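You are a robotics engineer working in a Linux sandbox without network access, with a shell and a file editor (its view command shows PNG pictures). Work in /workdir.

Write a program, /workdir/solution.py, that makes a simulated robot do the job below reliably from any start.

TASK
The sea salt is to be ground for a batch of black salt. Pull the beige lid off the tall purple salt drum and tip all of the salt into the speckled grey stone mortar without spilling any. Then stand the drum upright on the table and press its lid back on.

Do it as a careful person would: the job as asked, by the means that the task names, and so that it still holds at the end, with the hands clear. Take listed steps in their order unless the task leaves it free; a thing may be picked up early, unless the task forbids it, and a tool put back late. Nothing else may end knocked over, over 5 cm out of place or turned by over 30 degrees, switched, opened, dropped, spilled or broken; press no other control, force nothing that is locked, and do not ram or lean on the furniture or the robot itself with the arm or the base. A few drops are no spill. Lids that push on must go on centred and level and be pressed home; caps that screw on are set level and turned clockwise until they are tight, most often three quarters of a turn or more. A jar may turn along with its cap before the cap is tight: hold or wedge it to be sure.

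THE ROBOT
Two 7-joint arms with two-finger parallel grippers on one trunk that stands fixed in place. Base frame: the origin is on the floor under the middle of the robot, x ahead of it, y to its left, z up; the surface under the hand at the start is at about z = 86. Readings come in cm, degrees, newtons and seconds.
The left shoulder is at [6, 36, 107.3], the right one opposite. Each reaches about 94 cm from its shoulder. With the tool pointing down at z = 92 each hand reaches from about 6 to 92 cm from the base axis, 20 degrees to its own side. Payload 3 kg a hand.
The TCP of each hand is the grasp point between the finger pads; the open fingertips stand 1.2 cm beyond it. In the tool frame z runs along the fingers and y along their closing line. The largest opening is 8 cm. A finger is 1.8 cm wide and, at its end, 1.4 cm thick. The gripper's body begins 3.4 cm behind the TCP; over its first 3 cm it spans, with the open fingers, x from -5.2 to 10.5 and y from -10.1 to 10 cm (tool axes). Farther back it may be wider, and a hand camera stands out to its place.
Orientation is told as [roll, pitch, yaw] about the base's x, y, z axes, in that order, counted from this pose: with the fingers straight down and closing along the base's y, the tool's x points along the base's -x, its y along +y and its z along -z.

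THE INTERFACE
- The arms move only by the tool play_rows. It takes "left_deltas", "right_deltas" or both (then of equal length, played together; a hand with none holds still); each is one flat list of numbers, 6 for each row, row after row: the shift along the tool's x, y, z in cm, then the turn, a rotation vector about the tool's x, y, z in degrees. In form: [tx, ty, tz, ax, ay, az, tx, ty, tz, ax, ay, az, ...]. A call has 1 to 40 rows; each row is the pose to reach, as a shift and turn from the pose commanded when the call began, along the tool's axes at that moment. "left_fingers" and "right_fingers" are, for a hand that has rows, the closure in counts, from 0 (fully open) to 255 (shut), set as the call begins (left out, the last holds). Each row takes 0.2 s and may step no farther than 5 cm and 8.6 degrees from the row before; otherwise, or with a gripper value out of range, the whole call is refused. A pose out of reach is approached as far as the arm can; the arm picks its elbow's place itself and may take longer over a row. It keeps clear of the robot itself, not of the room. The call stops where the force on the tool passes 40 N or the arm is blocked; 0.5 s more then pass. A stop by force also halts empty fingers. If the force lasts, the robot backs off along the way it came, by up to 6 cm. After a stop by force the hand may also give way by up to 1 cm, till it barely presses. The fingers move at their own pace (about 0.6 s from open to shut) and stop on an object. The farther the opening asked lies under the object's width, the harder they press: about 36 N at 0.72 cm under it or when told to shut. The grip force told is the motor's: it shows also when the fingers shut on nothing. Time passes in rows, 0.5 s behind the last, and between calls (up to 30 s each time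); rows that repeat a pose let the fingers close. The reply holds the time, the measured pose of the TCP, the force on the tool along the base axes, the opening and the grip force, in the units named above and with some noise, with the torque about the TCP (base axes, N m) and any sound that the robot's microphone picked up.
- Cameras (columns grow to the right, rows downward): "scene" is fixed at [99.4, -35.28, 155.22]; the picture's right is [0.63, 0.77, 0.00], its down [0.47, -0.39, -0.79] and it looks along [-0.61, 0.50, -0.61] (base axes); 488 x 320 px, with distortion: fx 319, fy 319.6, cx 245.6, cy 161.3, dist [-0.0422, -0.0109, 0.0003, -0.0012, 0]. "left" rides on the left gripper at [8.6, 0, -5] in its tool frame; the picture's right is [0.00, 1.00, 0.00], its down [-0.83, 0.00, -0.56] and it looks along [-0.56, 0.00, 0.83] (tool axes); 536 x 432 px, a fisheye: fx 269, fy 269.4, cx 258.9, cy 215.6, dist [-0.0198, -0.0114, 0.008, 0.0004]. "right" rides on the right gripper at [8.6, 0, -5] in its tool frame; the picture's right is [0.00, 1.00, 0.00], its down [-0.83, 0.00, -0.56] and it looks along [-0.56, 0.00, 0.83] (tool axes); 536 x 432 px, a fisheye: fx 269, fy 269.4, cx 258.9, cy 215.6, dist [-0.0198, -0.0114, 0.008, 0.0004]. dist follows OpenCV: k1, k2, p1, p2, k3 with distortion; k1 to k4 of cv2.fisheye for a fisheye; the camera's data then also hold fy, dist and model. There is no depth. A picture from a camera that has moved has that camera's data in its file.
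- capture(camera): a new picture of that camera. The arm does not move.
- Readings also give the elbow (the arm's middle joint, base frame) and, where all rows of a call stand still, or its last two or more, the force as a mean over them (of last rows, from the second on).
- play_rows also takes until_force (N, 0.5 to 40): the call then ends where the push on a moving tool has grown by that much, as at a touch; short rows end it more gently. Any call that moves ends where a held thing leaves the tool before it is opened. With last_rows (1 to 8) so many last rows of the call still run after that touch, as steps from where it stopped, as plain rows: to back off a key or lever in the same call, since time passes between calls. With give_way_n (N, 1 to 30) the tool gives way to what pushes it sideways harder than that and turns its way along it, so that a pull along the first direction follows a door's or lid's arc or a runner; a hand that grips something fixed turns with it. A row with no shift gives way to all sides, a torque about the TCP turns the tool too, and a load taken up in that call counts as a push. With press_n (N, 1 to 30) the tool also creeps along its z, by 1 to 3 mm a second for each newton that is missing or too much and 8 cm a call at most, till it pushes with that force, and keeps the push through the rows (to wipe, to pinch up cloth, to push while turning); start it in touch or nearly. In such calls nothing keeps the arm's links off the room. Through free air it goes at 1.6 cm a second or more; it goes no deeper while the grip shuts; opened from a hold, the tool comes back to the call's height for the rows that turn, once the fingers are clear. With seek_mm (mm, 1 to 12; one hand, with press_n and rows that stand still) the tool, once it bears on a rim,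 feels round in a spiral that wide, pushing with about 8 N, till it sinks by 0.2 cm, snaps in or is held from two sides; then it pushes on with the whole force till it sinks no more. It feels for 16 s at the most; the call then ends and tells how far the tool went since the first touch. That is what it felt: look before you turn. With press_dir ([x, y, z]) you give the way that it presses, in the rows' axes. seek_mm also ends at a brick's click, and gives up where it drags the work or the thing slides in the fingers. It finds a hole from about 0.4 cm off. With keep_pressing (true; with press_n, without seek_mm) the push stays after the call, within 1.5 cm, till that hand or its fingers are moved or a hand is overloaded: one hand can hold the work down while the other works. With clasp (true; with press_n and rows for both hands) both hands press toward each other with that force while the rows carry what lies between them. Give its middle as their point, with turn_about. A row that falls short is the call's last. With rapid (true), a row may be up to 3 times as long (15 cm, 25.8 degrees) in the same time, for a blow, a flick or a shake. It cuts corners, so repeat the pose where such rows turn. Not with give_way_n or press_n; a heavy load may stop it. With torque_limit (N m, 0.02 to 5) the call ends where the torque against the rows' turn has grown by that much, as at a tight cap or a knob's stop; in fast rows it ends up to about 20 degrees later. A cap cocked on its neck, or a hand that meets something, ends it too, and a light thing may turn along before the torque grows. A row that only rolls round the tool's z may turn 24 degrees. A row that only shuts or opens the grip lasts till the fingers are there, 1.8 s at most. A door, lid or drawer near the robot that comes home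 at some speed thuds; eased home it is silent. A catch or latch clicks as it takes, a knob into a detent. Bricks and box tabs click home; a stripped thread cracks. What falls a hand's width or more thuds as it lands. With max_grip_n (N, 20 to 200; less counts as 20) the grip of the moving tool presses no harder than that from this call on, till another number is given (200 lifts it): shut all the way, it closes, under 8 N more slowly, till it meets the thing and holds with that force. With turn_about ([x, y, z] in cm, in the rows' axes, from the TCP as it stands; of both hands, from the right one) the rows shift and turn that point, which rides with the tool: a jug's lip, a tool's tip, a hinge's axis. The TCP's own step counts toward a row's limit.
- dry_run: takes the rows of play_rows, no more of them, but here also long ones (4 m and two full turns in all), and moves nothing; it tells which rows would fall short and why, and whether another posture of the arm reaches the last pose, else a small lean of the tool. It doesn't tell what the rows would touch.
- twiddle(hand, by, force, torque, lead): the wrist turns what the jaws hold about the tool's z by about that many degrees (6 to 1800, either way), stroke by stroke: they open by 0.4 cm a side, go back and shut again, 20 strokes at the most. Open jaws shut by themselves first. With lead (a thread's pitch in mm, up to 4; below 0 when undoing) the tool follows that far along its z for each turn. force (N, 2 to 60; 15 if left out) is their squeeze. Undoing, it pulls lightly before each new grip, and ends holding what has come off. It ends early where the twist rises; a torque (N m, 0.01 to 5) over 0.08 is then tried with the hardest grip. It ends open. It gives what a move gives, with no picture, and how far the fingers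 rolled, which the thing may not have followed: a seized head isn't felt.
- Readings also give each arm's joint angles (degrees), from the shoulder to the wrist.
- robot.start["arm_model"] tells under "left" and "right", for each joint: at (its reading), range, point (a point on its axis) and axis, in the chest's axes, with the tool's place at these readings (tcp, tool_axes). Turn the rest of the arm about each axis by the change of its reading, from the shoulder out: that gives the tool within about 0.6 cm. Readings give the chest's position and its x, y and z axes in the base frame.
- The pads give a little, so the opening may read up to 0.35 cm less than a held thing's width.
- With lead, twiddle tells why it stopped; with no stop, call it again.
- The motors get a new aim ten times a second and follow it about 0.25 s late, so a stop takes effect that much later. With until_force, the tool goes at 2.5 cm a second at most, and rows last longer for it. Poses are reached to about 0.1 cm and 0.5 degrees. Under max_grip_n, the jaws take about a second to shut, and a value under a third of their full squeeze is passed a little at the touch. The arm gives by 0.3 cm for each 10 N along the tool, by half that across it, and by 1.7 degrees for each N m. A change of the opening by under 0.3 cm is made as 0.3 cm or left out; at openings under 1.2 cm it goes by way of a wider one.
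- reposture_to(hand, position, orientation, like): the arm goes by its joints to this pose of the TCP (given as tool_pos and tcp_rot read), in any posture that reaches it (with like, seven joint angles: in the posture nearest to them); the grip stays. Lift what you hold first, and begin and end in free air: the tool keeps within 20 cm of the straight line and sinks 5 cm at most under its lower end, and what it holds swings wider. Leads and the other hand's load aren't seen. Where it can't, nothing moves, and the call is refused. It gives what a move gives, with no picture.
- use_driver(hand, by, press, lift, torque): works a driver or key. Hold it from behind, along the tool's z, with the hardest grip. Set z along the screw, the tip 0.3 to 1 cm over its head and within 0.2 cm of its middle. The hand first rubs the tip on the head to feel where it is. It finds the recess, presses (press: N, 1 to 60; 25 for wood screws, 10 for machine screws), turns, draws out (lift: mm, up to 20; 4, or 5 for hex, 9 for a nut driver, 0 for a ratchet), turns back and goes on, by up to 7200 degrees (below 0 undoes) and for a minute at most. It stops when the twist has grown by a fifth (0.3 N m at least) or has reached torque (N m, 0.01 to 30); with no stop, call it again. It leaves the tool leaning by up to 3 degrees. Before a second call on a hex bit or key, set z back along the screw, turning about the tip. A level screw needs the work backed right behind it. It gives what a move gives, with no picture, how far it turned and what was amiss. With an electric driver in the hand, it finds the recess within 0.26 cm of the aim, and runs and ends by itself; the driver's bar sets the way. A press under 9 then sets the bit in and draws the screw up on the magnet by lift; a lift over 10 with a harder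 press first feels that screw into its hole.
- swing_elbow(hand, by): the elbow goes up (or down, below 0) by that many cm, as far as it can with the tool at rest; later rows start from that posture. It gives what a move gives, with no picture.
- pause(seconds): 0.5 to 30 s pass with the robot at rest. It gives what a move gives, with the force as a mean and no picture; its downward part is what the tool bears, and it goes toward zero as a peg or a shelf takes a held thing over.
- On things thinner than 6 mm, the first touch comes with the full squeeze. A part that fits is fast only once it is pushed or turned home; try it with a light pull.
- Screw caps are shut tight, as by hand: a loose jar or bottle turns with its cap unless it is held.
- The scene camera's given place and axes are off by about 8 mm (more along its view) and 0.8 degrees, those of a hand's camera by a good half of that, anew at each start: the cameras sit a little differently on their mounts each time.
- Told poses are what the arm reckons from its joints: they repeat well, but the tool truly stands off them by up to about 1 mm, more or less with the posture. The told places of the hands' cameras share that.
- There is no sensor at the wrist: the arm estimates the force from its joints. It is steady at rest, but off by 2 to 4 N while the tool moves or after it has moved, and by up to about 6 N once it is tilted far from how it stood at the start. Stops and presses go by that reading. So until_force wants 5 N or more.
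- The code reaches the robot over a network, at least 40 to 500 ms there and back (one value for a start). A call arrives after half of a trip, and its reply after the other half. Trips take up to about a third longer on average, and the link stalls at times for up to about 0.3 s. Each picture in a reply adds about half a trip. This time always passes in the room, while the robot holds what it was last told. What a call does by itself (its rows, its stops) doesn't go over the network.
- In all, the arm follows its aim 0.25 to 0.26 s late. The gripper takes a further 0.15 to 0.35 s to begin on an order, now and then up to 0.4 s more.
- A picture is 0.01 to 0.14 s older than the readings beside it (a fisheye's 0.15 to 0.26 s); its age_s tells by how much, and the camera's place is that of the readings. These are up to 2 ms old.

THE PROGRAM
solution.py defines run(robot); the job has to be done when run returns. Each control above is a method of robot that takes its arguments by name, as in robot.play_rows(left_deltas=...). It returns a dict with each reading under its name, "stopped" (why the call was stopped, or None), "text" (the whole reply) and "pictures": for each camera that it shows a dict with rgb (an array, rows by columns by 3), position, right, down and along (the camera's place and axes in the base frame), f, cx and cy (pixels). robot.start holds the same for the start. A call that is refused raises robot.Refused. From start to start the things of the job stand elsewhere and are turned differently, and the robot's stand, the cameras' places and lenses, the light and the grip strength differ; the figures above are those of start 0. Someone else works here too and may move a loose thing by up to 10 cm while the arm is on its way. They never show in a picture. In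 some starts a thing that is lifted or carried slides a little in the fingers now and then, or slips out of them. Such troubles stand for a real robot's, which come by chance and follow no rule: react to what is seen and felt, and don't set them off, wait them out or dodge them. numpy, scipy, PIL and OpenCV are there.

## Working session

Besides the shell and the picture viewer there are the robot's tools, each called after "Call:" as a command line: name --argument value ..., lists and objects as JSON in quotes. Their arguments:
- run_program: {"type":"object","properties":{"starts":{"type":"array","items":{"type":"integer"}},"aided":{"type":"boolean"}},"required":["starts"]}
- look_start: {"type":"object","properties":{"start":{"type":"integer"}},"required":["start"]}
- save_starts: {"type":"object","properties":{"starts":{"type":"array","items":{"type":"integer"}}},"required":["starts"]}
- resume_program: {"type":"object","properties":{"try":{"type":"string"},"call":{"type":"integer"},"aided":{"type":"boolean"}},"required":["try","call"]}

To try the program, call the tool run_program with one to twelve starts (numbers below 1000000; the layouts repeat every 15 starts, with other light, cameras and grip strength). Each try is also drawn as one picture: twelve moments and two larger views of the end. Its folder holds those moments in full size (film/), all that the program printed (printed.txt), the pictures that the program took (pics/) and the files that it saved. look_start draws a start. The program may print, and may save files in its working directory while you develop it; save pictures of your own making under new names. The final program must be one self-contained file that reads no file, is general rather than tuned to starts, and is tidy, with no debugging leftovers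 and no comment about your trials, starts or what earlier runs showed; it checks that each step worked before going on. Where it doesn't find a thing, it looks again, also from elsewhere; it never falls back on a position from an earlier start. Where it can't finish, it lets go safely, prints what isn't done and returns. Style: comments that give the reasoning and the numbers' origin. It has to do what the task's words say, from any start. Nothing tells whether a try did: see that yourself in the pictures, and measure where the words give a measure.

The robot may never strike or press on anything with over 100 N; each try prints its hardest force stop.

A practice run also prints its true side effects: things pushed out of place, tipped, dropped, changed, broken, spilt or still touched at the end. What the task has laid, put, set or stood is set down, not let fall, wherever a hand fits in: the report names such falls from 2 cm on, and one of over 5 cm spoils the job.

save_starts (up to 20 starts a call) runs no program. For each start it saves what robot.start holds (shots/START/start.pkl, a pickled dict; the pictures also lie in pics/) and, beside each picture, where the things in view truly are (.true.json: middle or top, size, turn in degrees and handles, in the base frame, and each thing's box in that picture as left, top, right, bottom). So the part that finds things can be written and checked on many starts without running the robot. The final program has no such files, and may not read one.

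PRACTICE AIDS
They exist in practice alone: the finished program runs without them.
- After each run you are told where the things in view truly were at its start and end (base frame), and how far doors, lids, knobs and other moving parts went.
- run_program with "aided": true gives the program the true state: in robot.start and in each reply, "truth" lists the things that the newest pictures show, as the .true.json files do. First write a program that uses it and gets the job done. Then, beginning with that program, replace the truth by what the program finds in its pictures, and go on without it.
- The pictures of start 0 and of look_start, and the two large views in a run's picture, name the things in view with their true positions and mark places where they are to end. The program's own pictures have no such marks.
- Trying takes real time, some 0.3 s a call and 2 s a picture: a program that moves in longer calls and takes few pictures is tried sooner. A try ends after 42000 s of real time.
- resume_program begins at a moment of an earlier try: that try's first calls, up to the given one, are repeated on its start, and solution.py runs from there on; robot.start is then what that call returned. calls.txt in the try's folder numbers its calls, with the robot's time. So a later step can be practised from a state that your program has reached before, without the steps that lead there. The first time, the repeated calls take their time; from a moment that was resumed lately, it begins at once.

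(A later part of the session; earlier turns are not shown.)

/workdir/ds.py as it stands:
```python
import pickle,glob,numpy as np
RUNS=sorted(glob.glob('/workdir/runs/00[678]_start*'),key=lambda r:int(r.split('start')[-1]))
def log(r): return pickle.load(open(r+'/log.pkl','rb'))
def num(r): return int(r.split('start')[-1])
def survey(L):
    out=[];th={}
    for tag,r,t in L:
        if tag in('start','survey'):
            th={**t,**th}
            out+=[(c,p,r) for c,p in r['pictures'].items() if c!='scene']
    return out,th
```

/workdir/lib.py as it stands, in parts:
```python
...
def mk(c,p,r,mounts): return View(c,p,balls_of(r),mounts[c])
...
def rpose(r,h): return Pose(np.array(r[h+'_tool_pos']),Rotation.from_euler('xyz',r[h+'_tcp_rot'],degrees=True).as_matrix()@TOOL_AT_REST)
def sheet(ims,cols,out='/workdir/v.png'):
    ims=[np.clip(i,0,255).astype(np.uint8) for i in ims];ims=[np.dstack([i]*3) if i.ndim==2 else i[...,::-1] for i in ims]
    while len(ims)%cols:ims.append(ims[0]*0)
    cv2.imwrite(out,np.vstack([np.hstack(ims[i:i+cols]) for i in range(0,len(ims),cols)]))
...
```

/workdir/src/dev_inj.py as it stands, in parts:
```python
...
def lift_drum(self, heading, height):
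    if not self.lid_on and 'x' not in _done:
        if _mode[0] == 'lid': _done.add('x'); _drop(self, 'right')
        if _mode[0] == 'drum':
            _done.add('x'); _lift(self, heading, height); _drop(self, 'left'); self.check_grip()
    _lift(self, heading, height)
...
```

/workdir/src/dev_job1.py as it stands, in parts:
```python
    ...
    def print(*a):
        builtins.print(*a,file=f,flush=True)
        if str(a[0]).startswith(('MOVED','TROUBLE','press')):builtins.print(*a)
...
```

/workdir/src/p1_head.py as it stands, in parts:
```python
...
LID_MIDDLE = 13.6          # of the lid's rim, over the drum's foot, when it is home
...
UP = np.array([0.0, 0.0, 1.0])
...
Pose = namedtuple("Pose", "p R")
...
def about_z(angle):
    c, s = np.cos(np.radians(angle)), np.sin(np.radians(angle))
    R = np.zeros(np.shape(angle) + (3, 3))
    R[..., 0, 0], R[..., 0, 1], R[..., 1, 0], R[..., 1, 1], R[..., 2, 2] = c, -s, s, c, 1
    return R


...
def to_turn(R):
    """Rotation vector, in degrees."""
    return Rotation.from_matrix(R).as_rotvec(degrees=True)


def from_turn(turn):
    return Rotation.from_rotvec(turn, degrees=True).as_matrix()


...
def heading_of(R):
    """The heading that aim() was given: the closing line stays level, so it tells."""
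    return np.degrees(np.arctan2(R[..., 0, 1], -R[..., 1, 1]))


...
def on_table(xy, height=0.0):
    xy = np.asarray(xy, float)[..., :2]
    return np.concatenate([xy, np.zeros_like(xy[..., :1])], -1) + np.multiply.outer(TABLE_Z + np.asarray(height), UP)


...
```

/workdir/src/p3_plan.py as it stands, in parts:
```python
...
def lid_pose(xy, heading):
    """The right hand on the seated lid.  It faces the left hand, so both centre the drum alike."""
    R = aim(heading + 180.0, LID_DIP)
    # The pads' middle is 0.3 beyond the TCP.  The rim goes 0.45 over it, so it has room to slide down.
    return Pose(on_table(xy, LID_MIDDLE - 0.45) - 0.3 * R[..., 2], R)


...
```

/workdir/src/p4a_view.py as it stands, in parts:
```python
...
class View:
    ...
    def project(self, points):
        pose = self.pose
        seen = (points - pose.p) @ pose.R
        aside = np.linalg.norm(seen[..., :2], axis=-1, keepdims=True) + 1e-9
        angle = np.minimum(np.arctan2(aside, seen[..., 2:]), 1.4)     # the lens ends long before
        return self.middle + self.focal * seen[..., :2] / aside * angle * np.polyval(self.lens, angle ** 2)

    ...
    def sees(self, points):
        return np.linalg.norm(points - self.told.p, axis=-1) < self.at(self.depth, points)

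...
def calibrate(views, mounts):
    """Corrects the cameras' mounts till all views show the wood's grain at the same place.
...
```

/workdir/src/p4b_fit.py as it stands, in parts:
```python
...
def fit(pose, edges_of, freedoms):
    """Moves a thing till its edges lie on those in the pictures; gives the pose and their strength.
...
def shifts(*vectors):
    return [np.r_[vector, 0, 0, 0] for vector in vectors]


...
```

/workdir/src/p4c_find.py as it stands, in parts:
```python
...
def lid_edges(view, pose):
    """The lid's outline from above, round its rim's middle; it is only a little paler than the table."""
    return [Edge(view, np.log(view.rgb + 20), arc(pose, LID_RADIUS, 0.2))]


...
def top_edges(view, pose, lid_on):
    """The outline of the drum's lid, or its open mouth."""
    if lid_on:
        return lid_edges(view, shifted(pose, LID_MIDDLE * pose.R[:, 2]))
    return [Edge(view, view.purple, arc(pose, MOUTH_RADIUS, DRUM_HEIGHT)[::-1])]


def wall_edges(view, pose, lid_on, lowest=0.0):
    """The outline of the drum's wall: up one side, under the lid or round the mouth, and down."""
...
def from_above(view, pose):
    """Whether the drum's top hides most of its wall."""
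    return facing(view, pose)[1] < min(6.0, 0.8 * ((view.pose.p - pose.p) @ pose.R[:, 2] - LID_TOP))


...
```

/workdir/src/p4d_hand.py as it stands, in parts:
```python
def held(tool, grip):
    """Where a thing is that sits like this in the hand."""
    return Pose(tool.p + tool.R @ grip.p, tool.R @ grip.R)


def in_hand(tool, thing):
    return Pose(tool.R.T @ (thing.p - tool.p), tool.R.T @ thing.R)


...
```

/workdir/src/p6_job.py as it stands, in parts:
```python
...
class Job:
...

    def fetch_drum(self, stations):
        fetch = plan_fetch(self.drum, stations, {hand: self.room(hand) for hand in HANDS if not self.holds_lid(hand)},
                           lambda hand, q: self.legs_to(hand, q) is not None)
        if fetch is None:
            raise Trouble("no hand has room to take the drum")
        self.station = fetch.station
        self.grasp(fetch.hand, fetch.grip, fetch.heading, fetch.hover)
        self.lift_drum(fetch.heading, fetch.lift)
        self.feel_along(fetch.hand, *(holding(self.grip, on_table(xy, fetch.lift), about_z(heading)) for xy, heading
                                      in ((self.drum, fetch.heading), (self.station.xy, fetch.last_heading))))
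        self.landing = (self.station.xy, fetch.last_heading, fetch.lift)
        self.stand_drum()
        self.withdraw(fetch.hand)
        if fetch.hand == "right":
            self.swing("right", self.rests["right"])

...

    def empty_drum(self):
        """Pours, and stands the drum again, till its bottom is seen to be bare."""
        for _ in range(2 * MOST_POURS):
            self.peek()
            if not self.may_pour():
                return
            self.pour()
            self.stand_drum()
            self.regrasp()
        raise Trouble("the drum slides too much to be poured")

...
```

Call:
run_program --starts '[60,61,62,63,64,65,66,67,68,69,70,71]' --aided true

```text
start 60: the program ran to its end; ended at 214 s after 127 calls; force stops 0; side effects: none; picture: runs/022_start60/film.png
truly, at the start (base frame, cm): salt drum middle [60.8, 11.5, 92.8], turned -99.0 degrees; mortar middle [57.4, 27.7, 90.5], turned -119.0 degrees; oak table top [71.2, -13.6, 86.0], turned -89.0 degrees; salt drum lid middle [60.8, 11.5, 99.6], turned -99.0 degrees; cauldron handle middle [75.5, -23.8, 99.3], turned to -0.0 degrees (shut 0.0, open 207.0); cauldron lid middle [79.6, -27.5, 104.0], turned -78.0 degrees; olive oil cap middle [80.6, 68.3, 112.9], turned 30.0 degrees
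truly, at the end (base frame, cm): salt drum middle [51.9, -1.9, 92.8], turned -98.0 degrees; mortar middle [57.4, 27.7, 90.5], turned -119.0 degrees; oak table top [71.2, -13.6, 86.0], turned -89.0 degrees; salt drum lid middle [51.9, -1.9, 99.6], turned -98.0 degrees; cauldron handle middle [75.5, -23.8, 99.3], turned to -0.0 degrees (shut 0.0, open 207.0); cauldron lid middle [79.6, -27.5, 104.0], turned -78.0 degrees; iron cauldron middle [79.6, -27.5, 94.3], turned -132.0 degrees; tablespoon middle [80.3, -16.3, 86.9], turned -158.0 degrees; charcoal tub lid middle [94.2, -21.9, 94.3], turned -112.0 degrees; charcoal tub middle [94.2, -21.9, 90.2], turned -112.0 degrees
truly, parts that move: cauldron handle turns from 0 (shut) to 207 (open) degrees: -0 at the start, -0 to -0 on the way, -0 at the end; grinder head turns from 0 (shut) to 360 (open) degrees: 0 at the start, 0 to 0 on the way, 0 at the end
The salt is in the mortar, and the drum stands shut.

start 61: the program ran to its end; ended at 198 s after 123 calls; force stops 0; side effects: none; picture: runs/022_start61/film.png
truly, at the start (base frame, cm): salt drum middle [69.3, 22.1, 92.8], turned 171.0 degrees; mortar middle [60.3, -0.4, 90.5], turned 174.0 degrees; oak table top [71.2, -8.6, 86.0], turned -89.0 degrees; salt drum lid middle [69.3, 22.1, 99.6], turned 171.0 degrees; cauldron handle middle [75.5, -18.8, 99.3], turned to -0.0 degrees (shut 0.0, open 207.0); cauldron lid middle [79.6, -22.5, 104.0], turned -78.0 degrees; iron cauldron middle [79.6, -22.5, 94.3], turned -132.0 degrees
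truly, at the end (base frame, cm): salt drum middle [60.9, 25.0, 92.8], turned 167.0 degrees; mortar middle [60.3, -0.4, 90.5], turned 174.0 degrees; oak table top [71.2, -8.6, 86.0], turned -89.0 degrees; salt drum lid middle [60.9, 25.0, 99.6], turned 167.0 degrees; cauldron handle middle [75.5, -18.8, 99.3], turned to -0.0 degrees (shut 0.0, open 207.0); grinder head middle [96.5, 20.4, 97.6], turned to 0.0 degrees (shut 0.0, open 360.0); cauldron lid middle [79.6, -22.5, 104.0], turned -78.0 degrees; tablespoon middle [80.3, -11.3, 86.9], turned -158.0 degrees; pepper grinder middle [96.5, 20.4, 91.0], turned -102.0 degrees; grinder cap middle [95.3, 9.0, 86.5], turned -90.0 degrees; iron cauldron middle [79.6, -22.5, 94.3], turned -132.0 degrees; teaspoon middle [93.9, 33.8, 89.7], turned -106.0 degrees; glass ramekin middle [92.7, 30.2, 87.9], turned -90.0 degrees; charcoal tub lid middle [94.2, -16.9, 94.3], turned -112.0 degrees; charcoal tub middle [94.2, -16.9, 90.2], turned -112.0 degrees
truly, parts that move: cauldron handle turns from 0 (shut) to 207 (open) degrees: -0 at the start, -0 to -0 on the way, -0 at the end; grinder head turns from 0 (shut) to 360 (open) degrees: 0 at the start, 0 to 0 on the way, 0 at the end
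The salt is in the mortar, and the drum stands shut.

start 62: the program ran to its end; ended at 289 s after 174 calls; force stops 0; side effects: none; picture: runs/022_start62/film.png
truly, at the start (base frame, cm): salt drum middle [59.6, -4.2, 92.8], turned 75.0 degrees; mortar middle [71.7, 19.6, 90.5], turned 140.0 degrees; oak table top [71.2, -8.6, 86.0], turned -89.0 degrees; salt drum lid middle [59.6, -4.2, 99.6], turned 75.0 degrees; cauldron handle middle [75.5, -18.8, 99.3], turned to -0.0 degrees (shut 0.0, open 207.0); cauldron lid middle [79.6, -22.5, 104.0], turned -78.0 degrees
truly, at the end (base frame, cm): salt drum middle [55.9, -2.4, 92.8], turned 85.0 degrees; mortar middle [71.7, 19.6, 90.5], turned 141.0 degrees; oak table top [71.2, -8.6, 86.0], turned -89.0 degrees; salt drum lid middle [55.9, -2.4, 99.6], turned 76.0 degrees; cauldron handle middle [75.5, -18.8, 99.3], turned to -0.0 degrees (shut 0.0, open 207.0); cauldron lid middle [79.6, -22.5, 104.0], turned -78.0 degrees; iron cauldron middle [79.6, -22.5, 94.3], turned -132.0 degrees; tablespoon middle [80.3, -11.2, 86.9], turned -158.0 degrees; charcoal tub lid middle [94.2, -16.9, 94.3], turned -112.0 degrees; charcoal tub middle [94.2, -16.9, 90.2], turned -112.0 degrees
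truly, parts that move: cauldron handle turns from 0 (shut) to 207 (open) degrees: -0 at the start, -0 to -0 on the way, -0 at the end; grinder head turns from 0 (shut) to 360 (open) degrees: 0 at the start, 0 to 0 on the way, 0 at the end
The salt is in the mortar, and the drum stands shut.

start 63: the program ran to its end; ended at 248 s after 121 calls; force stops 0; side effects: none; picture: runs/022_start63/film.png
truly, at the start (base frame, cm): salt drum middle [71.8, 0.1, 92.8], turned 82.0 degrees; mortar middle [44.0, 6.3, 90.5], turned 0.0 degrees; oak table top [71.2, -8.6, 86.0], turned -89.0 degrees; cauldron lid middle [79.6, -22.5, 104.0], turned -78.0 degrees; cauldron handle middle [75.5, -18.8, 99.3], turned to -0.0 degrees (shut 0.0, open 207.0); salt drum lid middle [71.8, 0.1, 99.6], turned 82.0 degrees; iron cauldron middle [79.6, -22.5, 94.3], turned -132.0 degrees
truly, at the end (base frame, cm): salt drum middle [63.9, 10.1, 92.8], turned 82.0 degrees; mortar middle [44.0, 6.3, 90.5], turned 0.0 degrees; oak table top [71.2, -8.6, 86.0], turned -89.0 degrees; salt drum lid middle [63.9, 10.1, 99.6], turned 82.0 degrees; cauldron handle middle [75.5, -18.8, 99.3], turned to -0.0 degrees (shut 0.0, open 207.0); cauldron lid middle [79.6, -22.5, 104.0], turned -78.0 degrees; iron cauldron middle [79.6, -22.5, 94.3], turned -132.0 degrees; tablespoon middle [80.3, -11.3, 86.9], turned -158.0 degrees; charcoal tub lid middle [94.2, -16.9, 94.3], turned -112.0 degrees; grinder head middle [96.5, 20.4, 97.6], turned to 0.0 degrees (shut 0.0, open 360.0); pepper grinder middle [96.5, 20.4, 91.0], turned -102.0 degrees; glass ramekin middle [92.7, 30.2, 87.9], turned -90.0 degrees; charcoal tub middle [94.2, -16.9, 90.2], turned -112.0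 degrees; teaspoon middle [93.9, 33.8, 89.7], turned -106.0 degrees; grinder cap middle [95.3, 9.0, 86.5], turned -90.0 degrees
truly, parts that move: cauldron handle turns from 0 (shut) to 207 (open) degrees: -0 at the start, -0 to -0 on the way, -0 at the end; grinder head turns from 0 (shut) to 360 (open) degrees: 0 at the start, 0 to 0 on the way, 0 at the end
The salt is in the mortar, and the drum stands shut.

start 64: the program ran to its end; ended at 271 s after 153 calls; force stops 0; side effects: none; picture: runs/022_start64/film.png
truly, at the start (base frame, cm): salt drum middle [95.1, 9.8, 92.8], turned 117.0 degrees; mortar middle [81.3, 34.8, 90.5], turned 42.0 degrees; oak table top [81.2, -8.6, 86.0], turned -89.0 degrees
truly, at the end (base frame, cm): salt drum middle [61.8, 9.9, 92.8], turned 141.0 degrees; mortar middle [81.3, 34.8, 90.5], turned 42.0 degrees; oak table top [81.2, -8.6, 86.0], turned -89.0 degrees; salt drum lid middle [61.8, 9.9, 99.6], turned 140.0 degrees; cauldron handle middle [85.5, -18.8, 99.3], turned to -0.0 degrees (shut 0.0, open 207.0); cauldron lid middle [89.6, -22.5, 104.0], turned -78.0 degrees; iron cauldron middle [89.6, -22.5, 94.3], turned -132.0 degrees; tablespoon middle [90.3, -11.3, 86.9], turned -158.0 degrees; charcoal tub lid middle [104.2, -16.9, 94.3], turned -112.0 degrees; charcoal tub middle [104.2, -16.9, 90.2], turned -112.0 degrees
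truly, parts that move: grinder head turns from 0 (shut) to 360 (open) degrees: 0 at the start, 0 to 0 on the way, 0 at the end; cauldron handle turns from 0 (shut) to 207 (open) degrees: -0 at the start, -0 to -0 on the way, -0 at the end
Trouble: the drum isn't where it was.
The salt is in the mortar, and the drum stands shut.

start 65: the program ran to its end; ended at 345 s after 190 calls; force stops 0; side effects: none; picture: runs/022_start65/film.png
truly, at the start (base frame, cm): salt drum middle [85.7, 4.4, 92.8], turned -87.0 degrees; mortar middle [60.3, 24.8, 90.5], turned -140.0 degrees; oak table top [76.2, -3.6, 86.0], turned -89.0 degrees; cauldron handle middle [80.5, -13.8, 99.3], turned to -0.0 degrees (shut 0.0, open 207.0); cauldron lid middle [84.6, -17.5, 104.0], turned -78.0 degrees
truly, at the end (base frame, cm): salt drum middle [49.0, -2.5, 92.8], turned -88.0 degrees; mortar middle [60.3, 24.8, 90.5], turned -140.0 degrees; oak table top [76.2, -3.6, 86.0], turned -89.0 degrees; salt drum lid middle [49.0, -2.5, 99.6], turned -88.0 degrees; cauldron handle middle [80.5, -13.8, 99.3], turned to -0.0 degrees (shut 0.0, open 207.0); cauldron lid middle [84.6, -17.5, 104.0], turned -78.0 degrees; iron cauldron middle [84.6, -17.5, 94.3], turned -132.0 degrees; tablespoon middle [85.3, -6.3, 86.9], turned -158.0 degrees
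truly, parts that move: cauldron handle turns from 0 (shut) to 207 (open) degrees: -0 at the start, -0 to -0 on the way, -0 at the end; grinder head turns from 0 (shut) to 360 (open) degrees: 0 at the start, 0 to 0 on the way, 0 at the end
Trouble: the drum's place on the table isn't free.
The salt is in the mortar, and the drum stands shut.

start 66: the program ran to its end; ended at 224 s after 127 calls; force stops 0; side effects: none; picture: runs/022_start66/film.png
truly, at the start (base frame, cm): salt drum middle [69.2, -3.6, 92.8], turned 112.0 degrees; mortar middle [69.5, 18.7, 90.5], turned -121.0 degrees; oak table top [76.2, -8.6, 86.0], turned -89.0 degrees; cauldron lid middle [84.6, -22.5, 104.0], turned -78.0 degrees; cauldron handle middle [80.5, -18.8, 99.3], turned to -0.0 degrees (shut 0.0, open 207.0); salt drum lid middle [69.2, -3.6, 99.6], turned 112.0 degrees; iron cauldron middle [84.6, -22.5, 94.3], turned -132.0 degrees
truly, at the end (base frame, cm): salt drum middle [55.1, -7.9, 92.8], turned 141.0 degrees; mortar middle [69.5, 18.7, 90.5], turned -121.0 degrees; oak table top [76.2, -8.6, 86.0], turned -89.0 degrees; salt drum lid middle [55.1, -7.9, 99.6], turned 140.0 degrees; cauldron handle middle [80.5, -18.8, 99.3], turned to -0.0 degrees (shut 0.0, open 207.0); cauldron lid middle [84.6, -22.5, 104.0], turned -78.0 degrees; iron cauldron middle [84.6, -22.5, 94.3], turned -132.0 degrees; tablespoon middle [85.3, -11.2, 86.9], turned -158.0 degrees; charcoal tub lid middle [99.2, -16.9, 94.3], turned -112.0 degrees; charcoal tub middle [99.2, -16.9, 90.2], turned -112.0 degrees
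truly, parts that move: cauldron handle turns from 0 (shut) to 207 (open) degrees: -0 at the start, -0 to -0 on the way, -0 at the end; grinder head turns from 0 (shut) to 360 (open) degrees: 0 at the start, 0 to 0 on the way, 0 at the end
The salt is in the mortar, and the drum stands shut.

start 67: the program ran to its end; ended at 225 s after 126 calls; force stops 0; side effects: none; picture: runs/022_start67/film.png
truly, at the start (base frame, cm): salt drum middle [86.5, 9.7, 92.8], turned 159.0 degrees; mortar middle [69.0, 9.8, 90.5], turned 179.0 degrees; oak table top [76.2, -8.6, 86.0], turned -89.0 degrees; salt drum lid middle [86.5, 9.7, 99.6], turned 159.0 degrees
truly, at the end (base frame, cm): salt drum middle [52.2, 10.6, 92.8], turned -174.0 degrees; mortar middle [69.0, 9.8, 90.5], turned 179.0 degrees; oak table top [76.2, -8.6, 86.0], turned -89.0 degrees; salt drum lid middle [52.2, 10.6, 99.6], turned -168.0 degrees; cauldron handle middle [80.5, -18.8, 99.3], turned to -0.0 degrees (shut 0.0, open 207.0); cauldron lid middle [84.6, -22.5, 104.0], turned -78.0 degrees; iron cauldron middle [84.6, -22.5, 94.3], turned -132.0 degrees; tablespoon middle [85.3, -11.2, 86.9], turned -158.0 degrees
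truly, parts that move: cauldron handle turns from 0 (shut) to 207 (open) degrees: -0 at the start, -0 to -0 on the way, -0 at the end; grinder head turns from 0 (shut) to 360 (open) degrees: 0 at the start, 0 to 0 on the way, 0 at the end
The salt is in the mortar, and the drum stands shut.

start 68: the program ran to its end; ended at 204 s after 120 calls; force stops 0; side effects: none; picture: runs/022_start68/film.png
truly, at the start (base frame, cm): salt drum middle [72.9, 6.7, 92.8], turned 61.0 degrees; mortar middle [56.4, 22.9, 90.5], turned -94.0 degrees; oak table top [81.2, -3.6, 86.0], turned -89.0 degrees; salt drum lid middle [72.9, 6.7, 99.6], turned 61.0 degrees; cauldron handle middle [85.5, -13.8, 99.3], turned to -0.0 degrees (shut 0.0, open 207.0); cauldron lid middle [89.6, -17.5, 104.0], turned -78.0 degrees
truly, at the end (base frame, cm): salt drum middle [60.7, -17.2, 92.8], turned 63.0 degrees; mortar middle [56.4, 22.9, 90.5], turned -94.0 degrees; oak table top [81.2, -3.6, 86.0], turned -89.0 degrees; salt drum lid middle [60.7, -17.2, 99.6], turned 57.0 degrees; cauldron lid middle [89.6, -17.5, 104.0], turned -78.0 degrees; cauldron handle middle [85.5, -13.8, 99.3], turned to -0.0 degrees (shut 0.0, open 207.0); iron cauldron middle [89.6, -17.5, 94.3], turned -132.0 degrees; tablespoon middle [90.3, -6.3, 86.9], turned -158.0 degrees; black salt jar lid middle [73.7, -63.8, 94.2], turned -100.0 degrees; black salt jar middle [73.7, -63.8, 90.2], turned -100.0 degrees
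truly, parts that move: cauldron handle turns from 0 (shut) to 207 (open) degrees: -0 at the start, -0 to -0 on the way, -0 at the end; grinder head turns from 0 (shut) to 360 (open) degrees: 0 at the start, 0 to 0 on the way, 0 at the end
The salt is in the mortar, and the drum stands shut.

start 69: the program ran to its end; ended at 166 s after 97 calls; force stops 0; side effects: none; picture: runs/022_start69/film.png
truly, at the start (base frame, cm): salt drum middle [66.7, 11.0, 92.8], turned -172.0 degrees; mortar middle [78.3, 39.2, 90.5], turned -33.0 degrees; oak table top [81.2, -8.6, 86.0], turned -89.0 degrees; cauldron handle middle [85.5, -18.8, 99.3], turned to -0.0 degrees (shut 0.0, open 207.0); salt drum lid middle [66.7, 11.0, 99.6], turned -172.0 degrees; cauldron lid middle [89.6, -22.5, 104.0], turned -78.0 degrees
truly, at the end (base frame, cm): salt drum middle [66.6, 11.3, 92.8], turned -179.0 degrees; mortar middle [78.3, 39.2, 90.5], turned -33.0 degrees; oak table top [81.2, -8.6, 86.0], turned -89.0 degrees; salt drum lid middle [66.6, 11.3, 99.6], turned -177.0 degrees; cauldron handle middle [85.5, -18.8, 99.3], turned to -0.0 degrees (shut 0.0, open 207.0); cauldron lid middle [89.6, -22.5, 104.0], turned -78.0 degrees; iron cauldron middle [89.6, -22.5, 94.3], turned -132.0 degrees; tablespoon middle [90.3, -11.3, 86.9], turned -158.0 degrees; charcoal tub lid middle [104.2, -16.9, 94.3], turned -112.0 degrees; grinder head middle [106.5, 20.4, 97.6], turned to 0.0 degrees (shut 0.0, open 360.0); charcoal tub middle [104.2, -16.9, 90.2], turned -112.0 degrees; glass ramekin middle [102.7, 30.2, 87.9], turned -90.0 degrees; teaspoon middle [103.9, 33.8, 89.7], turned -106.0 degrees
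truly, parts that move: cauldron handle turns from 0 (shut) to 207 (open) degrees: -0 at the start, -0 to -0 on the way, -0 at the end; grinder head turns from 0 (shut) to 360 (open) degrees: 0 at the start, 0 to 0 on the way, 0 at the end
The salt is in the mortar, and the drum stands shut.

start 70: the program ran to its end; ended at 205 s after 125 calls; force stops 0; side effects: none; picture: runs/022_start70/film.png
truly, at the start (base frame, cm): salt drum middle [62.9, -10.5, 92.8], turned 31.0 degrees; mortar middle [71.7, 17.7, 90.5], turned -41.0 degrees; oak table top [76.2, -8.6, 86.0], turned -89.0 degrees; salt drum lid middle [62.9, -10.5, 99.6], turned 31.0 degrees; cauldron handle middle [80.5, -18.8, 99.3], turned to -0.0 degrees (shut 0.0, open 207.0); cauldron lid middle [84.6, -22.5, 104.0], turned -78.0 degrees
truly, at the end (base frame, cm): salt drum middle [54.8, -2.3, 92.8], turned 7.0 degrees; mortar middle [71.7, 17.7, 90.5], turned -41.0 degrees; oak table top [76.2, -8.6, 86.0], turned -89.0 degrees; salt drum lid middle [54.8, -2.3, 99.6], turned 7.0 degrees; cauldron handle middle [80.5, -18.8, 99.3], turned to -0.0 degrees (shut 0.0, open 207.0); cauldron lid middle [84.6, -22.5, 104.0], turned -78.0 degrees; iron cauldron middle [84.6, -22.5, 94.3], turned -132.0 degrees; tablespoon middle [85.3, -11.3, 86.9], turned -158.0 degrees; charcoal tub lid middle [99.2, -16.9, 94.3], turned -112.0 degrees; charcoal tub middle [99.2, -16.9, 90.2], turned -112.0 degrees
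truly, parts that move: cauldron handle turns from 0 (shut) to 207 (open) degrees: -0 at the start, -0 to -0 on the way, -0 at the end; grinder head turns from 0 (shut) to 360 (open) degrees: 0 at the start, 0 to 0 on the way, 0 at the end
The salt is in the mortar, and the drum stands shut.

start 71: the program ran to its end; ended at 240 s after 142 calls; force stops 0; side effects: none; picture: runs/022_start71/film.png
truly, at the start (base frame, cm): salt drum middle [86.9, 17.1, 92.8], turned 12.0 degrees; mortar middle [59.2, 23.5, 90.5], turned 48.0 degrees; oak table top [71.2, -8.6, 86.0], turned -89.0 degrees; cauldron handle middle [75.5, -18.8, 99.3], turned to -0.0 degrees (shut 0.0, open 207.0); cauldron lid middle [79.6, -22.5, 104.0], turned -78.0 degrees; iron cauldron middle [79.6, -22.5, 94.3], turned -132.0 degrees; tablespoon middle [80.3, -11.3, 86.9], turned -158.0 degrees
truly, at the end (base frame, cm): salt drum middle [48.9, -1.6, 92.8], turned 63.0 degrees; mortar middle [59.2, 23.5, 90.5], turned 48.0 degrees; oak table top [71.2, -8.6, 86.0], turned -89.0 degrees; salt drum lid middle [48.9, -1.6, 99.6], turned 63.0 degrees; cauldron handle middle [75.5, -18.8, 99.3], turned to -0.0 degrees (shut 0.0, open 207.0); cauldron lid middle [79.6, -22.5, 104.0], turned -78.0 degrees; iron cauldron middle [79.6, -22.5, 94.3], turned -132.0 degrees; tablespoon middle [80.3, -11.3, 86.9], turned -158.0 degrees; charcoal tub lid middle [94.2, -16.9, 94.3], turned -112.0 degrees
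truly, parts that move: cauldron handle turns from 0 (shut) to 207 (open) degrees: -0 at the start, -0 to -0 on the way, -0 at the end; grinder head turns from 0 (shut) to 360 (open) degrees: 0 at the start, 0 to 0 on the way, 0 at the end
Trouble: reposture_to was refused: it found no way there; nothing moved.
The salt is in the mortar, and the drum stands shut.
```

```bash
cd /workdir && python3 st.py 022
```

```text
60 drum [] lid 0.1 0 fit 0.66 grip 0.62 lid [0.741] mort 0.456 0.0 salt [0.0, 0.0] snap ['16.5']
61 drum [0.6] lid 0.1 1 fit 0.67 grip 0.53 lid [0.814] mort 0.554 0.439 salt [0.0, 0.0] snap ['14.6']
62 drum [0.5, 0.6] lid 0.4 8 fit 0.66 grip 0.61 lid [0.631, 0.648, 0.665] mort 0.486 0.55 salt [0.001, 0.001, 0.0, 0.0] snap ['22.2']
63 drum [] lid 0.1 0 fit 0.66 grip 0.53 lid [0.665] mort 0.67 0.601 salt [0.0, 0.0] snap ['']
64 drum [1.0, 0.7, 0.8] lid 0.1 0 fit 0.62 grip 0.71 lid [0.721] mort 0.506 0.512 salt [0.0, 0.0] snap ['20.2']
65 drum [] lid 0.1 0 fit 0.61 grip 0.25 lid [0.651] mort 0.587 0.0 salt [0.0, 0.0] snap ['20.5']
66 drum [0.5] lid 0.1 0 fit 0.63 grip 0.59 lid [0.704] mort 0.488 0.582 salt [0.0, 0.0] snap ['15.3']
67 drum [] lid 0.1 0 fit 0.66 grip 0.57 lid [0.722] mort 0.694 0.492 salt [0.0, 0.0] snap ['15.5']
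68 drum [] lid 0.1 1 fit 0.58 grip 0.52 lid [0.665] mort 0.039 0.0 salt [0.0, 0.0] snap ['16.3']
69 drum [] lid 0.2 1 fit 0.69 grip 0.72 lid [0.682] mort 0.502 0.0 salt [0.001, 0.0] snap ['12.5']
70 drum [] lid 0.1 0 fit 0.60 grip 0.50 lid [0.61] mort 0.345 0.0 salt [0.0, 0.0] snap ['16.7']
71 drum [] lid 0.1 0 fit 0.62 grip 0.08 lid [0.711] mort 0.178 0.0 salt [0.0, 0.0] snap ['16.4']
```

```bash
cd /workdir && f(){ grep -v "survey\|calibrate\|plan_st\|find_mortar\| fit " runs/022_start$1/detail.txt | sed 's/do_round\///; s/take_drum\///; s/mortar \[[^]]*\] 0//; s/the force on the tool changed by as much as was asked; the//; s/stand_drum\/lower_drum/low/; s/check_grip/cg/; s/fetch_drum/f/; s/empty_drum/e/' | cut -c1-$2; }; echo 62; f 62 190 | tail -15; echo 64; f 64 170 | sed -n 1,14p; echo 65; f 65 170 | sed -n 4,24p
```

```text
62
 197.5 #21 shut_drum/peek [right] drum [55.8, -2.5, 92.8] 0 lid [57.0, -9.1, 102.9] 7 in right [ 0.36  0.02 -0.37]  gaps 6.36 6.89
 197.5 shut_drum/peek salt_share 0.0s 0.001
 201.3 #22 shut_drum/press_lid [right] drum [55.8, -2.5, 92.8] 0 lid [55.9, -2.6, 101.8] 7 in right [ 0.41 -0.02 -0.36]  gaps 6.36 6.89
 201.3 shut_drum/press_lid measure_lid 0.3s (P[ 0.33  0.02 -0.32]r[ 96.62 115.14  30.46] 0.631)
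 226.3 #23 shut_drum/peek [right] drum [55.9, -2.5, 92.8] 0 lid [57.0, -9.1, 102.9] 6 in right [ 0.43  0.06 -0.35]  gaps 6.36 6.89
 226.3 shut_drum/peek salt_share 0.0s 0.000
 230.0 #24 shut_drum/press_lid [right] drum [55.9, -2.5, 92.8] 0 lid [55.8, -2.5, 101.5] 6 in right [ 0.43  0.02 -0.31]  gaps 6.36 6.89
 230.0 shut_drum/press_lid measure_lid 0.3s (P[ 0.35  0.05 -0.32]r[ 96.62 115.14  30.46] 0.648)
 253.9 #25 shut_drum/peek [right] drum [55.9, -2.5, 92.8] 0 lid [57.1, -9.2, 102.7] 8 in right [ 0.28  0.09 -0.22]  gaps 6.36 6.86
 253.9 shut_drum/peek salt_share 0.0s 0.000
 257.8 #26 shut_drum/press_lid [right] drum [55.9, -2.5, 92.8] 0 lid [55.9, -2.7, 101.3] 8 in right [ 0.23  0.07 -0.21]  gaps 6.36 6.86
 257.8 shut_drum/press_lid measure_lid 0.3s (P[ 0.26  0.1  -0.31]r[ 96.34 119.24  37.69] 0.665)
 273.7 shut_drum/press_lid/move/play play_rows None heard: snap [2.6 2.7 0.2] [-2.9  1.5 22.2]
 286.9 #27 do_round [left] drum [55.9, -2.4, 92.8] 0 lid [55.9, -2.4, 99.6] 0  gaps 7.94 7.96
 288.6 #28 do_round [right] drum [55.9, -2.4, 92.8] 0 lid [55.9, -2.4, 99.6] 0  gaps 7.94 7.96
64
  28.8 f plan_fetch 1.2s (0.599 left P[-8.95 -0.    7.61]r[-159.66   -0.    -83.11] -15.000 [  18.75   34.73   -2.95   87.06   -2.13    3.26 -175.74] ([64. 10.] -65.000 P
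  47.7 #5 f/grasp [left] drum [95.1, 9.8, 92.8] 0 lid [95.1, 9.8, 99.6] 0  gaps 8.01 8.01
  49.3 #6 f/grasp [right] drum [95.1, 9.8, 92.8] 0 lid [95.1, 9.8, 99.6] 0  gaps 8.01 8.01
  57.5 #7 f/grasp [left] drum [95.1, 9.8, 92.8] 0 lid [95.1, 9.8, 99.6] 0  gaps 8.01 8.01
  64.3 #8 f/lift_drum/cg [left] drum [95.1, 9.7, 95.3] 1 in left [-3.34 -0.09  3.81] lid [95.1, 9.6, 102.1] 1 in left [ 2.23  0.   -0.09]  gaps 6.3 8.01
  64.3 f/lift_drum/cg measure_grip 0.1s (P[-8.88  0.    7.61]r[-159.66   -0.    -83.11] 0.795)
  80.2 #9 f/low/cg [left] drum [63.6, 9.9, 94.4] 10 in left [-4.33 -0.01  3.92] lid [64.7, 10.1, 101.1] 10 in left [1.8  0.02 1.01]  gaps 6.27 8.01
  80.2 f/low/cg measure_grip 0.1s (P[-9.51  0.    8.65]r[-159.66   -0.    -83.11] 0.708)
  84.8 f/low/move/play play_rows stopped in row 10 (left hand):    [ 1.7 -0.7  2. ] [0.  1.2 0.6]
  86.0 #10 f/low/cg [left] drum [63.1, 9.9, 93.2] 10 in left [-4.36 -0.04  3.91] lid [64.3, 10.1, 99.9] 10 in left [ 1.84 -0.01  1.09]  gaps 6.27 8.01
  86.0 f/low/cg measure_grip 0.1s (P[-9.52  0.    8.64]r[-159.66   -0.    -83.11] 0.722)
 100.7 #11 grasp [left] drum [62.0, 9.7, 92.8] 0 lid [62.0, 9.7, 99.6] 0  gaps 7.98 8.01
 102.2 #12 grasp [right] drum [62.0, 9.7, 92.8] 0 lid [62.0, 9.7, 99.6] 0  gaps 7.98 8.01
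 135.4 #17 grasp [left] drum [62.0, 9.7, 92.8] 0 lid [62.0, 9.7, 99.6] 0  gaps 7.98 8.01
65
  50.7 #7 f/grasp [left] drum [85.7, 4.4, 92.8] 0 lid [85.7, 4.4, 99.6] 0  gaps 8.0 8.0
  59.6 #8 f/lift_drum/cg [left] drum [85.5, 4.3, 104.3] 0 in left [-1.05 -0.    0.99] lid [85.5, 4.3, 111.1] 0  gaps 6.32 8.0
  59.6 f/lift_drum/cg measure_grip 0.3s (P[-9.09  0.    1.43]r[-134.02    0.   -120.16] 0.274)
  77.1 #9 f/low/cg [left] drum [52.2, -2.3, 104.4] 0 in left [-0.96 -0.03  1.02] lid [52.2, -2.3, 111.1] 0  gaps 6.32 8.0
  77.1 f/low/cg measure_grip 0.3s (P[-6.6   0.    1.56]r[-136.97   -0.   -116.79] 0.362)
  84.8 f/low/move/play play_rows stopped in row 9 (left hand):  c  [ 2.   1.3 -2.8] [-1.2 -2.   4.4]
  86.0 #10 f/low/cg [left] drum [52.1, -2.3, 92.8] 1 in left [-1.06  0.01  0.94] lid [52.2, -2.4, 99.6] 1  gaps 6.32 8.0
  86.0 f/low/cg measure_grip 0.3s (P[-6.55  0.    1.37]r[136.3   -0.   117.56] 0.296)
  87.9 f/low/move/play play_rows stopped in row 3 (left hand):  c  [ 3.8  0.4 -4.1] [-1.4 -2.   4.1]
  89.2 #11 f/low/cg [left] drum [52.2, -2.3, 92.8] 1 in left [-1.05 -0.05  1.  ] lid [52.2, -2.4, 99.6] 1  gaps 6.32 8.0
  89.2 f/low/cg measure_grip 0.3s (P[-5.93  0.    1.44]r[137.29   0.   116.41] 0.289)
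  91.0 f/low/move/play play_rows stopped in row 2 (left hand):  c  [ 1.   1.2 -3.6] [-1.3 -1.7  4.1]
  92.2 #12 f/low/cg [left] drum [52.2, -2.2, 92.8] 1 in left [-1.03 -0.07  0.95] lid [52.2, -2.3, 99.6] 1  gaps 6.32 8.0
  92.2 f/low/cg measure_grip 0.3s (P[-5.78  0.    1.36]r[-137.2     0.   -116.52] 0.253)
  97.6 #13 f/low/cg [left] drum [46.5, 3.3, 103.1] 1 in left [-1.   -0.    0.94] lid [46.5, 3.2, 109.9] 1  gaps 6.32 8.0
  97.6 f/low/cg measure_grip 0.3s (P[-10.21   0.     2.09]r[-136.98   -0.   -116.77] 0.429)
 108.6 #14 f/low/cg [left] drum [46.5, 3.3, 94.3] 1 in left [-1.   -0.02  0.94] lid [46.5, 3.2, 101.1] 1  gaps 6.31 8.0
 108.6 f/low/cg measure_grip 0.1s (P[-10.2    0.     2.32]r[-136.98   -0.   -116.77] 0.246)
 111.4 #15 f/low/cg [left] drum [46.5, 3.3, 94.3] 1 in left [-1.   -0.02  0.94] lid [46.5, 3.2, 101.1] 1  gaps 6.31 8.0
 111.4 f/low/cg measure_grip 0.2s (P[-7.69  0.    1.85]r[-136.98   -0.   -116.77] 0.589)
 114.2 f/low/move/play play_rows stopped in row 8 (left hand):  c  [ 2.8  0.3 -2.8] [-0.8 -1.4  3.6]
```

```bash
cd /workdir && f(){ grep -v "calibrate\|plan_st\|find_mortar\| fit \| locate " runs/022_start$1/detail.txt | sed 's/do_round\///; s/take_drum\///; s/mortar \[[^]]*\] 0//; s/the force on the tool changed by as much as was asked; the//; s/stand_drum\/lower_drum/low/; s/check_grip/cg/; s/fetch_drum/f/; s/empty_drum/e/' | cut -c1-$2; }; f 71 150 | sed -n 4,20p; grep -n "efus" runs/022_start71/calls.txt; grep -B1 "measure_grip.* 0\.[0-2][0-9]*)$" runs/022_start71/detail.txt | cut -c1-220
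```

```text
  22.0 #4 survey [right] drum [86.9, 17.1, 92.8] 0 lid [86.9, 17.1, 99.6] 0  gaps 7.99 7.99
  25.5 f plan_fetch 0.2s (0.965 left P[-9.3  -0.    0.25]r[-127.28   -0.   -127.28] 15.000 [  71.28   42.07  -61.48  100.25 -115.04   28.64  -21.16] (
  40.5 #5 f/grasp [left] drum [86.9, 17.1, 92.8] 0 lid [86.9, 17.1, 99.6] 0  gaps 7.99 7.99
  41.8 #6 f/grasp [right] drum [86.9, 17.1, 92.8] 0 lid [86.9, 17.1, 99.6] 0  gaps 7.99 7.99
  49.6 #7 f/grasp [left] drum [86.9, 17.1, 92.8] 0 lid [86.9, 17.1, 99.6] 0  gaps 7.99 7.99
  56.2 #8 f/lift_drum/cg [left] drum [86.9, 16.9, 95.3] 0 in left [-2.45 -0.02  0.45] lid [86.9, 16.9, 102.0] 0  gaps 6.29 7.99
  56.2 f/lift_drum/cg measure_grip 0.3s (P[-7.82  0.    0.62]r[-129.38   -0.   -125.14] 0.215)
  76.2 #9 f/low/cg [left] drum [49.1, -1.8, 95.3] 0 in left [-2.45  0.06  0.49] lid [49.1, -1.7, 102.0] 0  gaps 6.29 7.99
  76.2 f/low/cg measure_grip 0.3s (P[-15.12  -0.     4.31]r[-145.34   -0.   -106.19] 0.098)
  80.4 f/low/move/play play_rows stopped in row 11 (left hand):    [1.  3.8 2.5] [1.6 2.3 1.4]
  81.5 #10 f/low/cg [left] drum [49.1, -1.8, 92.8] 0 in left [-2.47  0.04  0.47] lid [49.1, -1.7, 99.6] 0  gaps 6.29 7.99
  81.5 f/low/cg measure_grip 0.3s (P[-15.09  -0.     4.37]r[-145.69   -0.   -105.71] 0.077)
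  89.0 #11 survey [right] drum [49.1, -1.8, 92.8] 0 lid [49.1, -1.8, 99.6] 0  gaps 7.99 7.99
  99.0 #12 survey [left] drum [49.1, -1.8, 92.8] 0 lid [49.1, -1.8, 99.6] 0  gaps 7.99 7.99
 103.4 #13 survey [left] drum [49.1, -1.8, 92.8] 0 lid [49.1, -1.8, 99.6] 0  gaps 7.99 7.99
 108.0 #14 survey [right] drum [49.1, -1.8, 92.8] 0 lid [49.1, -1.8, 99.6] 0  gaps 7.99 7.99
 119.1 #15 grasp [left] drum [49.1, -1.8, 92.8] 0 lid [49.1, -1.8, 99.6] 0  gaps 7.99 7.99
  56.2 #8 do_round/take_drum/fetch_drum/lift_drum/check_grip [left] drum [86.9, 16.9, 95.3] 0 in left [-2.45 -0.02  0.45] lid [86.9, 16.9, 102.0] 0 mortar [59.2, 23.5, 90.5] 0 gaps 6.29 7.99
  56.2 do_round/take_drum/fetch_drum/lift_drum/check_grip measure_grip 0.3s (P[-7.82  0.    0.62]r[-129.38   -0.   -125.14] 0.215)
  76.2 #9 do_round/take_drum/fetch_drum/stand_drum/lower_drum/check_grip [left] drum [49.1, -1.8, 95.3] 0 in left [-2.45  0.06  0.49] lid [49.1, -1.7, 102.0] 0 mortar [59.2, 23.5, 90.5] 0 gaps 6.29 7.99
  76.2 do_round/take_drum/fetch_drum/stand_drum/lower_drum/check_grip measure_grip 0.3s (P[-15.12  -0.     4.31]r[-145.34   -0.   -106.19] 0.098)
--
  81.5 #10 do_round/take_drum/fetch_drum/stand_drum/lower_drum/check_grip [left] drum [49.1, -1.8, 92.8] 0 in left [-2.47  0.04  0.47] lid [49.1, -1.7, 99.6] 0 mortar [59.2, 23.5, 90.5] 0 gaps 6.29 7.99
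  81.5 do_round/take_drum/fetch_drum/stand_drum/lower_drum/check_grip measure_grip 0.3s (P[-15.09  -0.     4.37]r[-145.69   -0.   -105.71] 0.077)
```

```bash
cd /workdir && cat > c27.py <<'E'
from lib import *
ims=[]
for run,ks in(('runs/022_start65',(8,9,10)),('runs/022_start71',(8,9)),('runs/022_start64',(9,))):
    L=log(run);m={'left':np.zeros(6),'right':np.zeros(6)};calibrate([mk(c,p,r,m) for g,r,t in L[:5] for c,p in r['pictures'].items() if c!='scene'],m)
    for k in ks:
        g,r,t=L[k];v=mk('left',r['pictures']['left'],r,m);a=np.array(t['salt drum']['centre']);n=np.array(t['salt drum lid']['centre'])-a;n/=np.linalg.norm(n)
        P=Pose(a-6.8*n,from_turn(np.degrees(np.cross(UP,n))));im=v.rgb.copy()
        for e in (top_edges(v,P,True) if from_above(v,P) else wall_edges(v,P,True,7.0)):
            for p,s in zip(v.project(e.points),v.sees(e.points)): cv2.circle(im,tuple(p.round().astype(int).tolist()),1,(0,255,0) if s else (255,0,0),-1)
        ims.append(cv2.resize(im,None,fx=.8,fy=.8))
sheet(ims,3)
E
python3 c27.py
```

```text
(no output)
```

View /workdir/v.png

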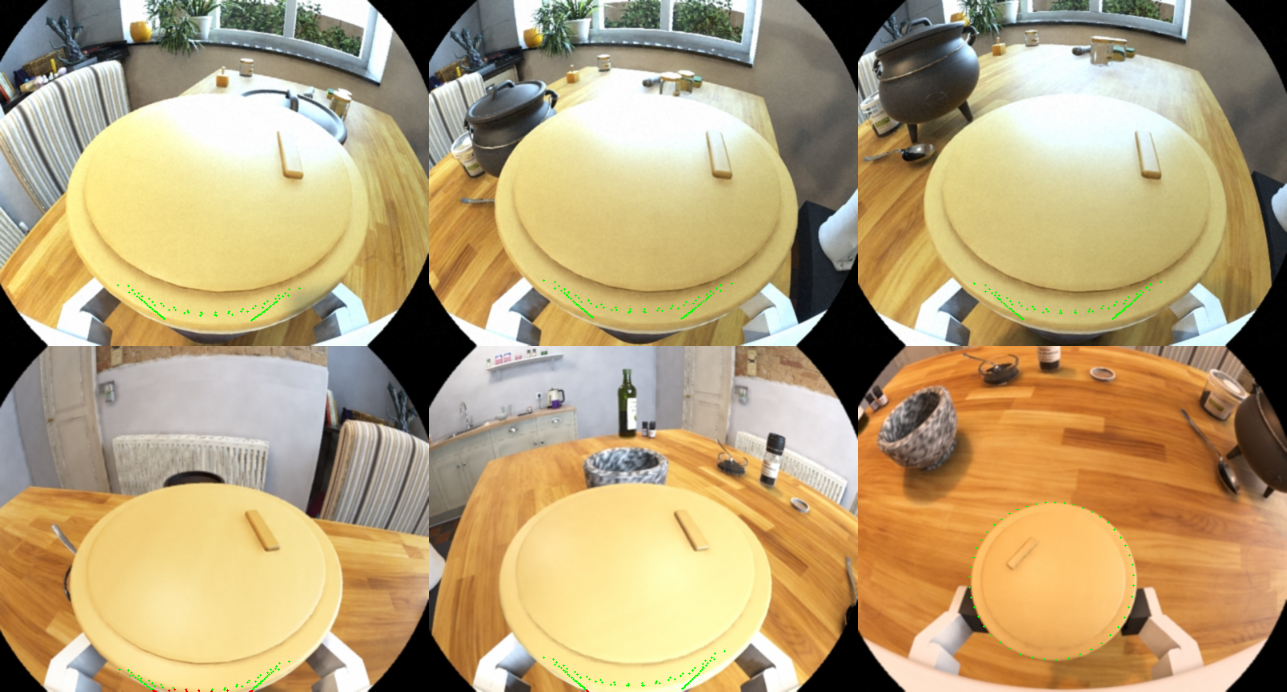

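```bash
cd /workdir && cat > c28.py <<'E'
from lib import *
g0=in_hand(lid_pose(np.zeros(2),180),Pose(on_table((0,0),LID_MIDDLE),np.eye(3)))
F=shifts(*np.diag([0.6, 0.6, 1.0])) + [(0, 0, 0, 10, 0, 0), (0, 0, 0, 0, 10, 0)]
ims=[]
for run in('runs/022_start62','runs/022_start61'):
    L=log(run);m={'left':np.zeros(6),'right':np.zeros(6)};calibrate([mk(c,p,r,m) for g,r,t in L[:5] for c,p in r['pictures'].items() if c!='scene'],m)
    for g,r,t in L:
        if g.endswith('press_lid'):
            T=rpose(r,'right');v=mk('right',r['pictures']['right'],r,m);H=about_z(heading_of(T.R));b=Pose(held(T,g0).p,np.eye(3));c=np.array(t['salt drum lid']['centre'])
            p5,cl=fit(b,partial(lid_edges,v),F);p3,c3=fit(b,partial(lid_edges,v),F[:3]);p6,c6=fit(p5,partial(lid_edges,v),F)
            print(t['salt drum lid']['tilt'],(H.T@to_turn(p5.R))[:2],H.T@(p5.p-c),cl,'| again',(H.T@to_turn(p6.R))[:2],c6,'| flat',H.T@(p3.p-c),c3)
            im=v.rgb.copy()
            for p in v.project(lid_edges(v,p5)[0].points): cv2.circle(im,tuple(p.round().astype(int).tolist()),1,(0,255,0),-1)
            ims.append(cv2.resize(im[150:432,110:410],None,fx=1.3,fy=1.3))
sheet([ims[0],ims[2],ims[3]],3)
print(t['salt drum lid'])
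E
python3 c28.py
```

```text
7 [ 3.97 -0.53] [-0.04 -0.1  -0.02] 0.62215567 | again [ 4.19 -1.24] 0.6271517 | flat [-0.04 -0.04 -0.08] 0.63074565
6 [3.85 0.47] [-0.08 -0.07  0.  ] 0.6334079 | again [ 4.18 -0.51] 0.63506895 | flat [-0.08 -0.03 -0.07] 0.63520426
8 [ 5.98 -0.44] [-0.03 -0.03  0.08] 0.66373175 | again [ 6.28 -1.12] 0.6670227 | flat [-0.02  0.04 -0.05] 0.6325357
1 [1.28 0.4 ] [ 0.06 -0.17  0.1 ] 0.8121415 | again [1.36 0.06] 0.81266385 | flat [ 0.06 -0.15  0.1 ] 0.81125057
{'name': 'salt drum lid', 'centre': [60.9, 25.0, 99.6], 'size': [7.1, 6.9, 0.7], 'yaw': 167.0, 'tilt': 0, 'foot_top_z': [99.2, 99.9]}
```

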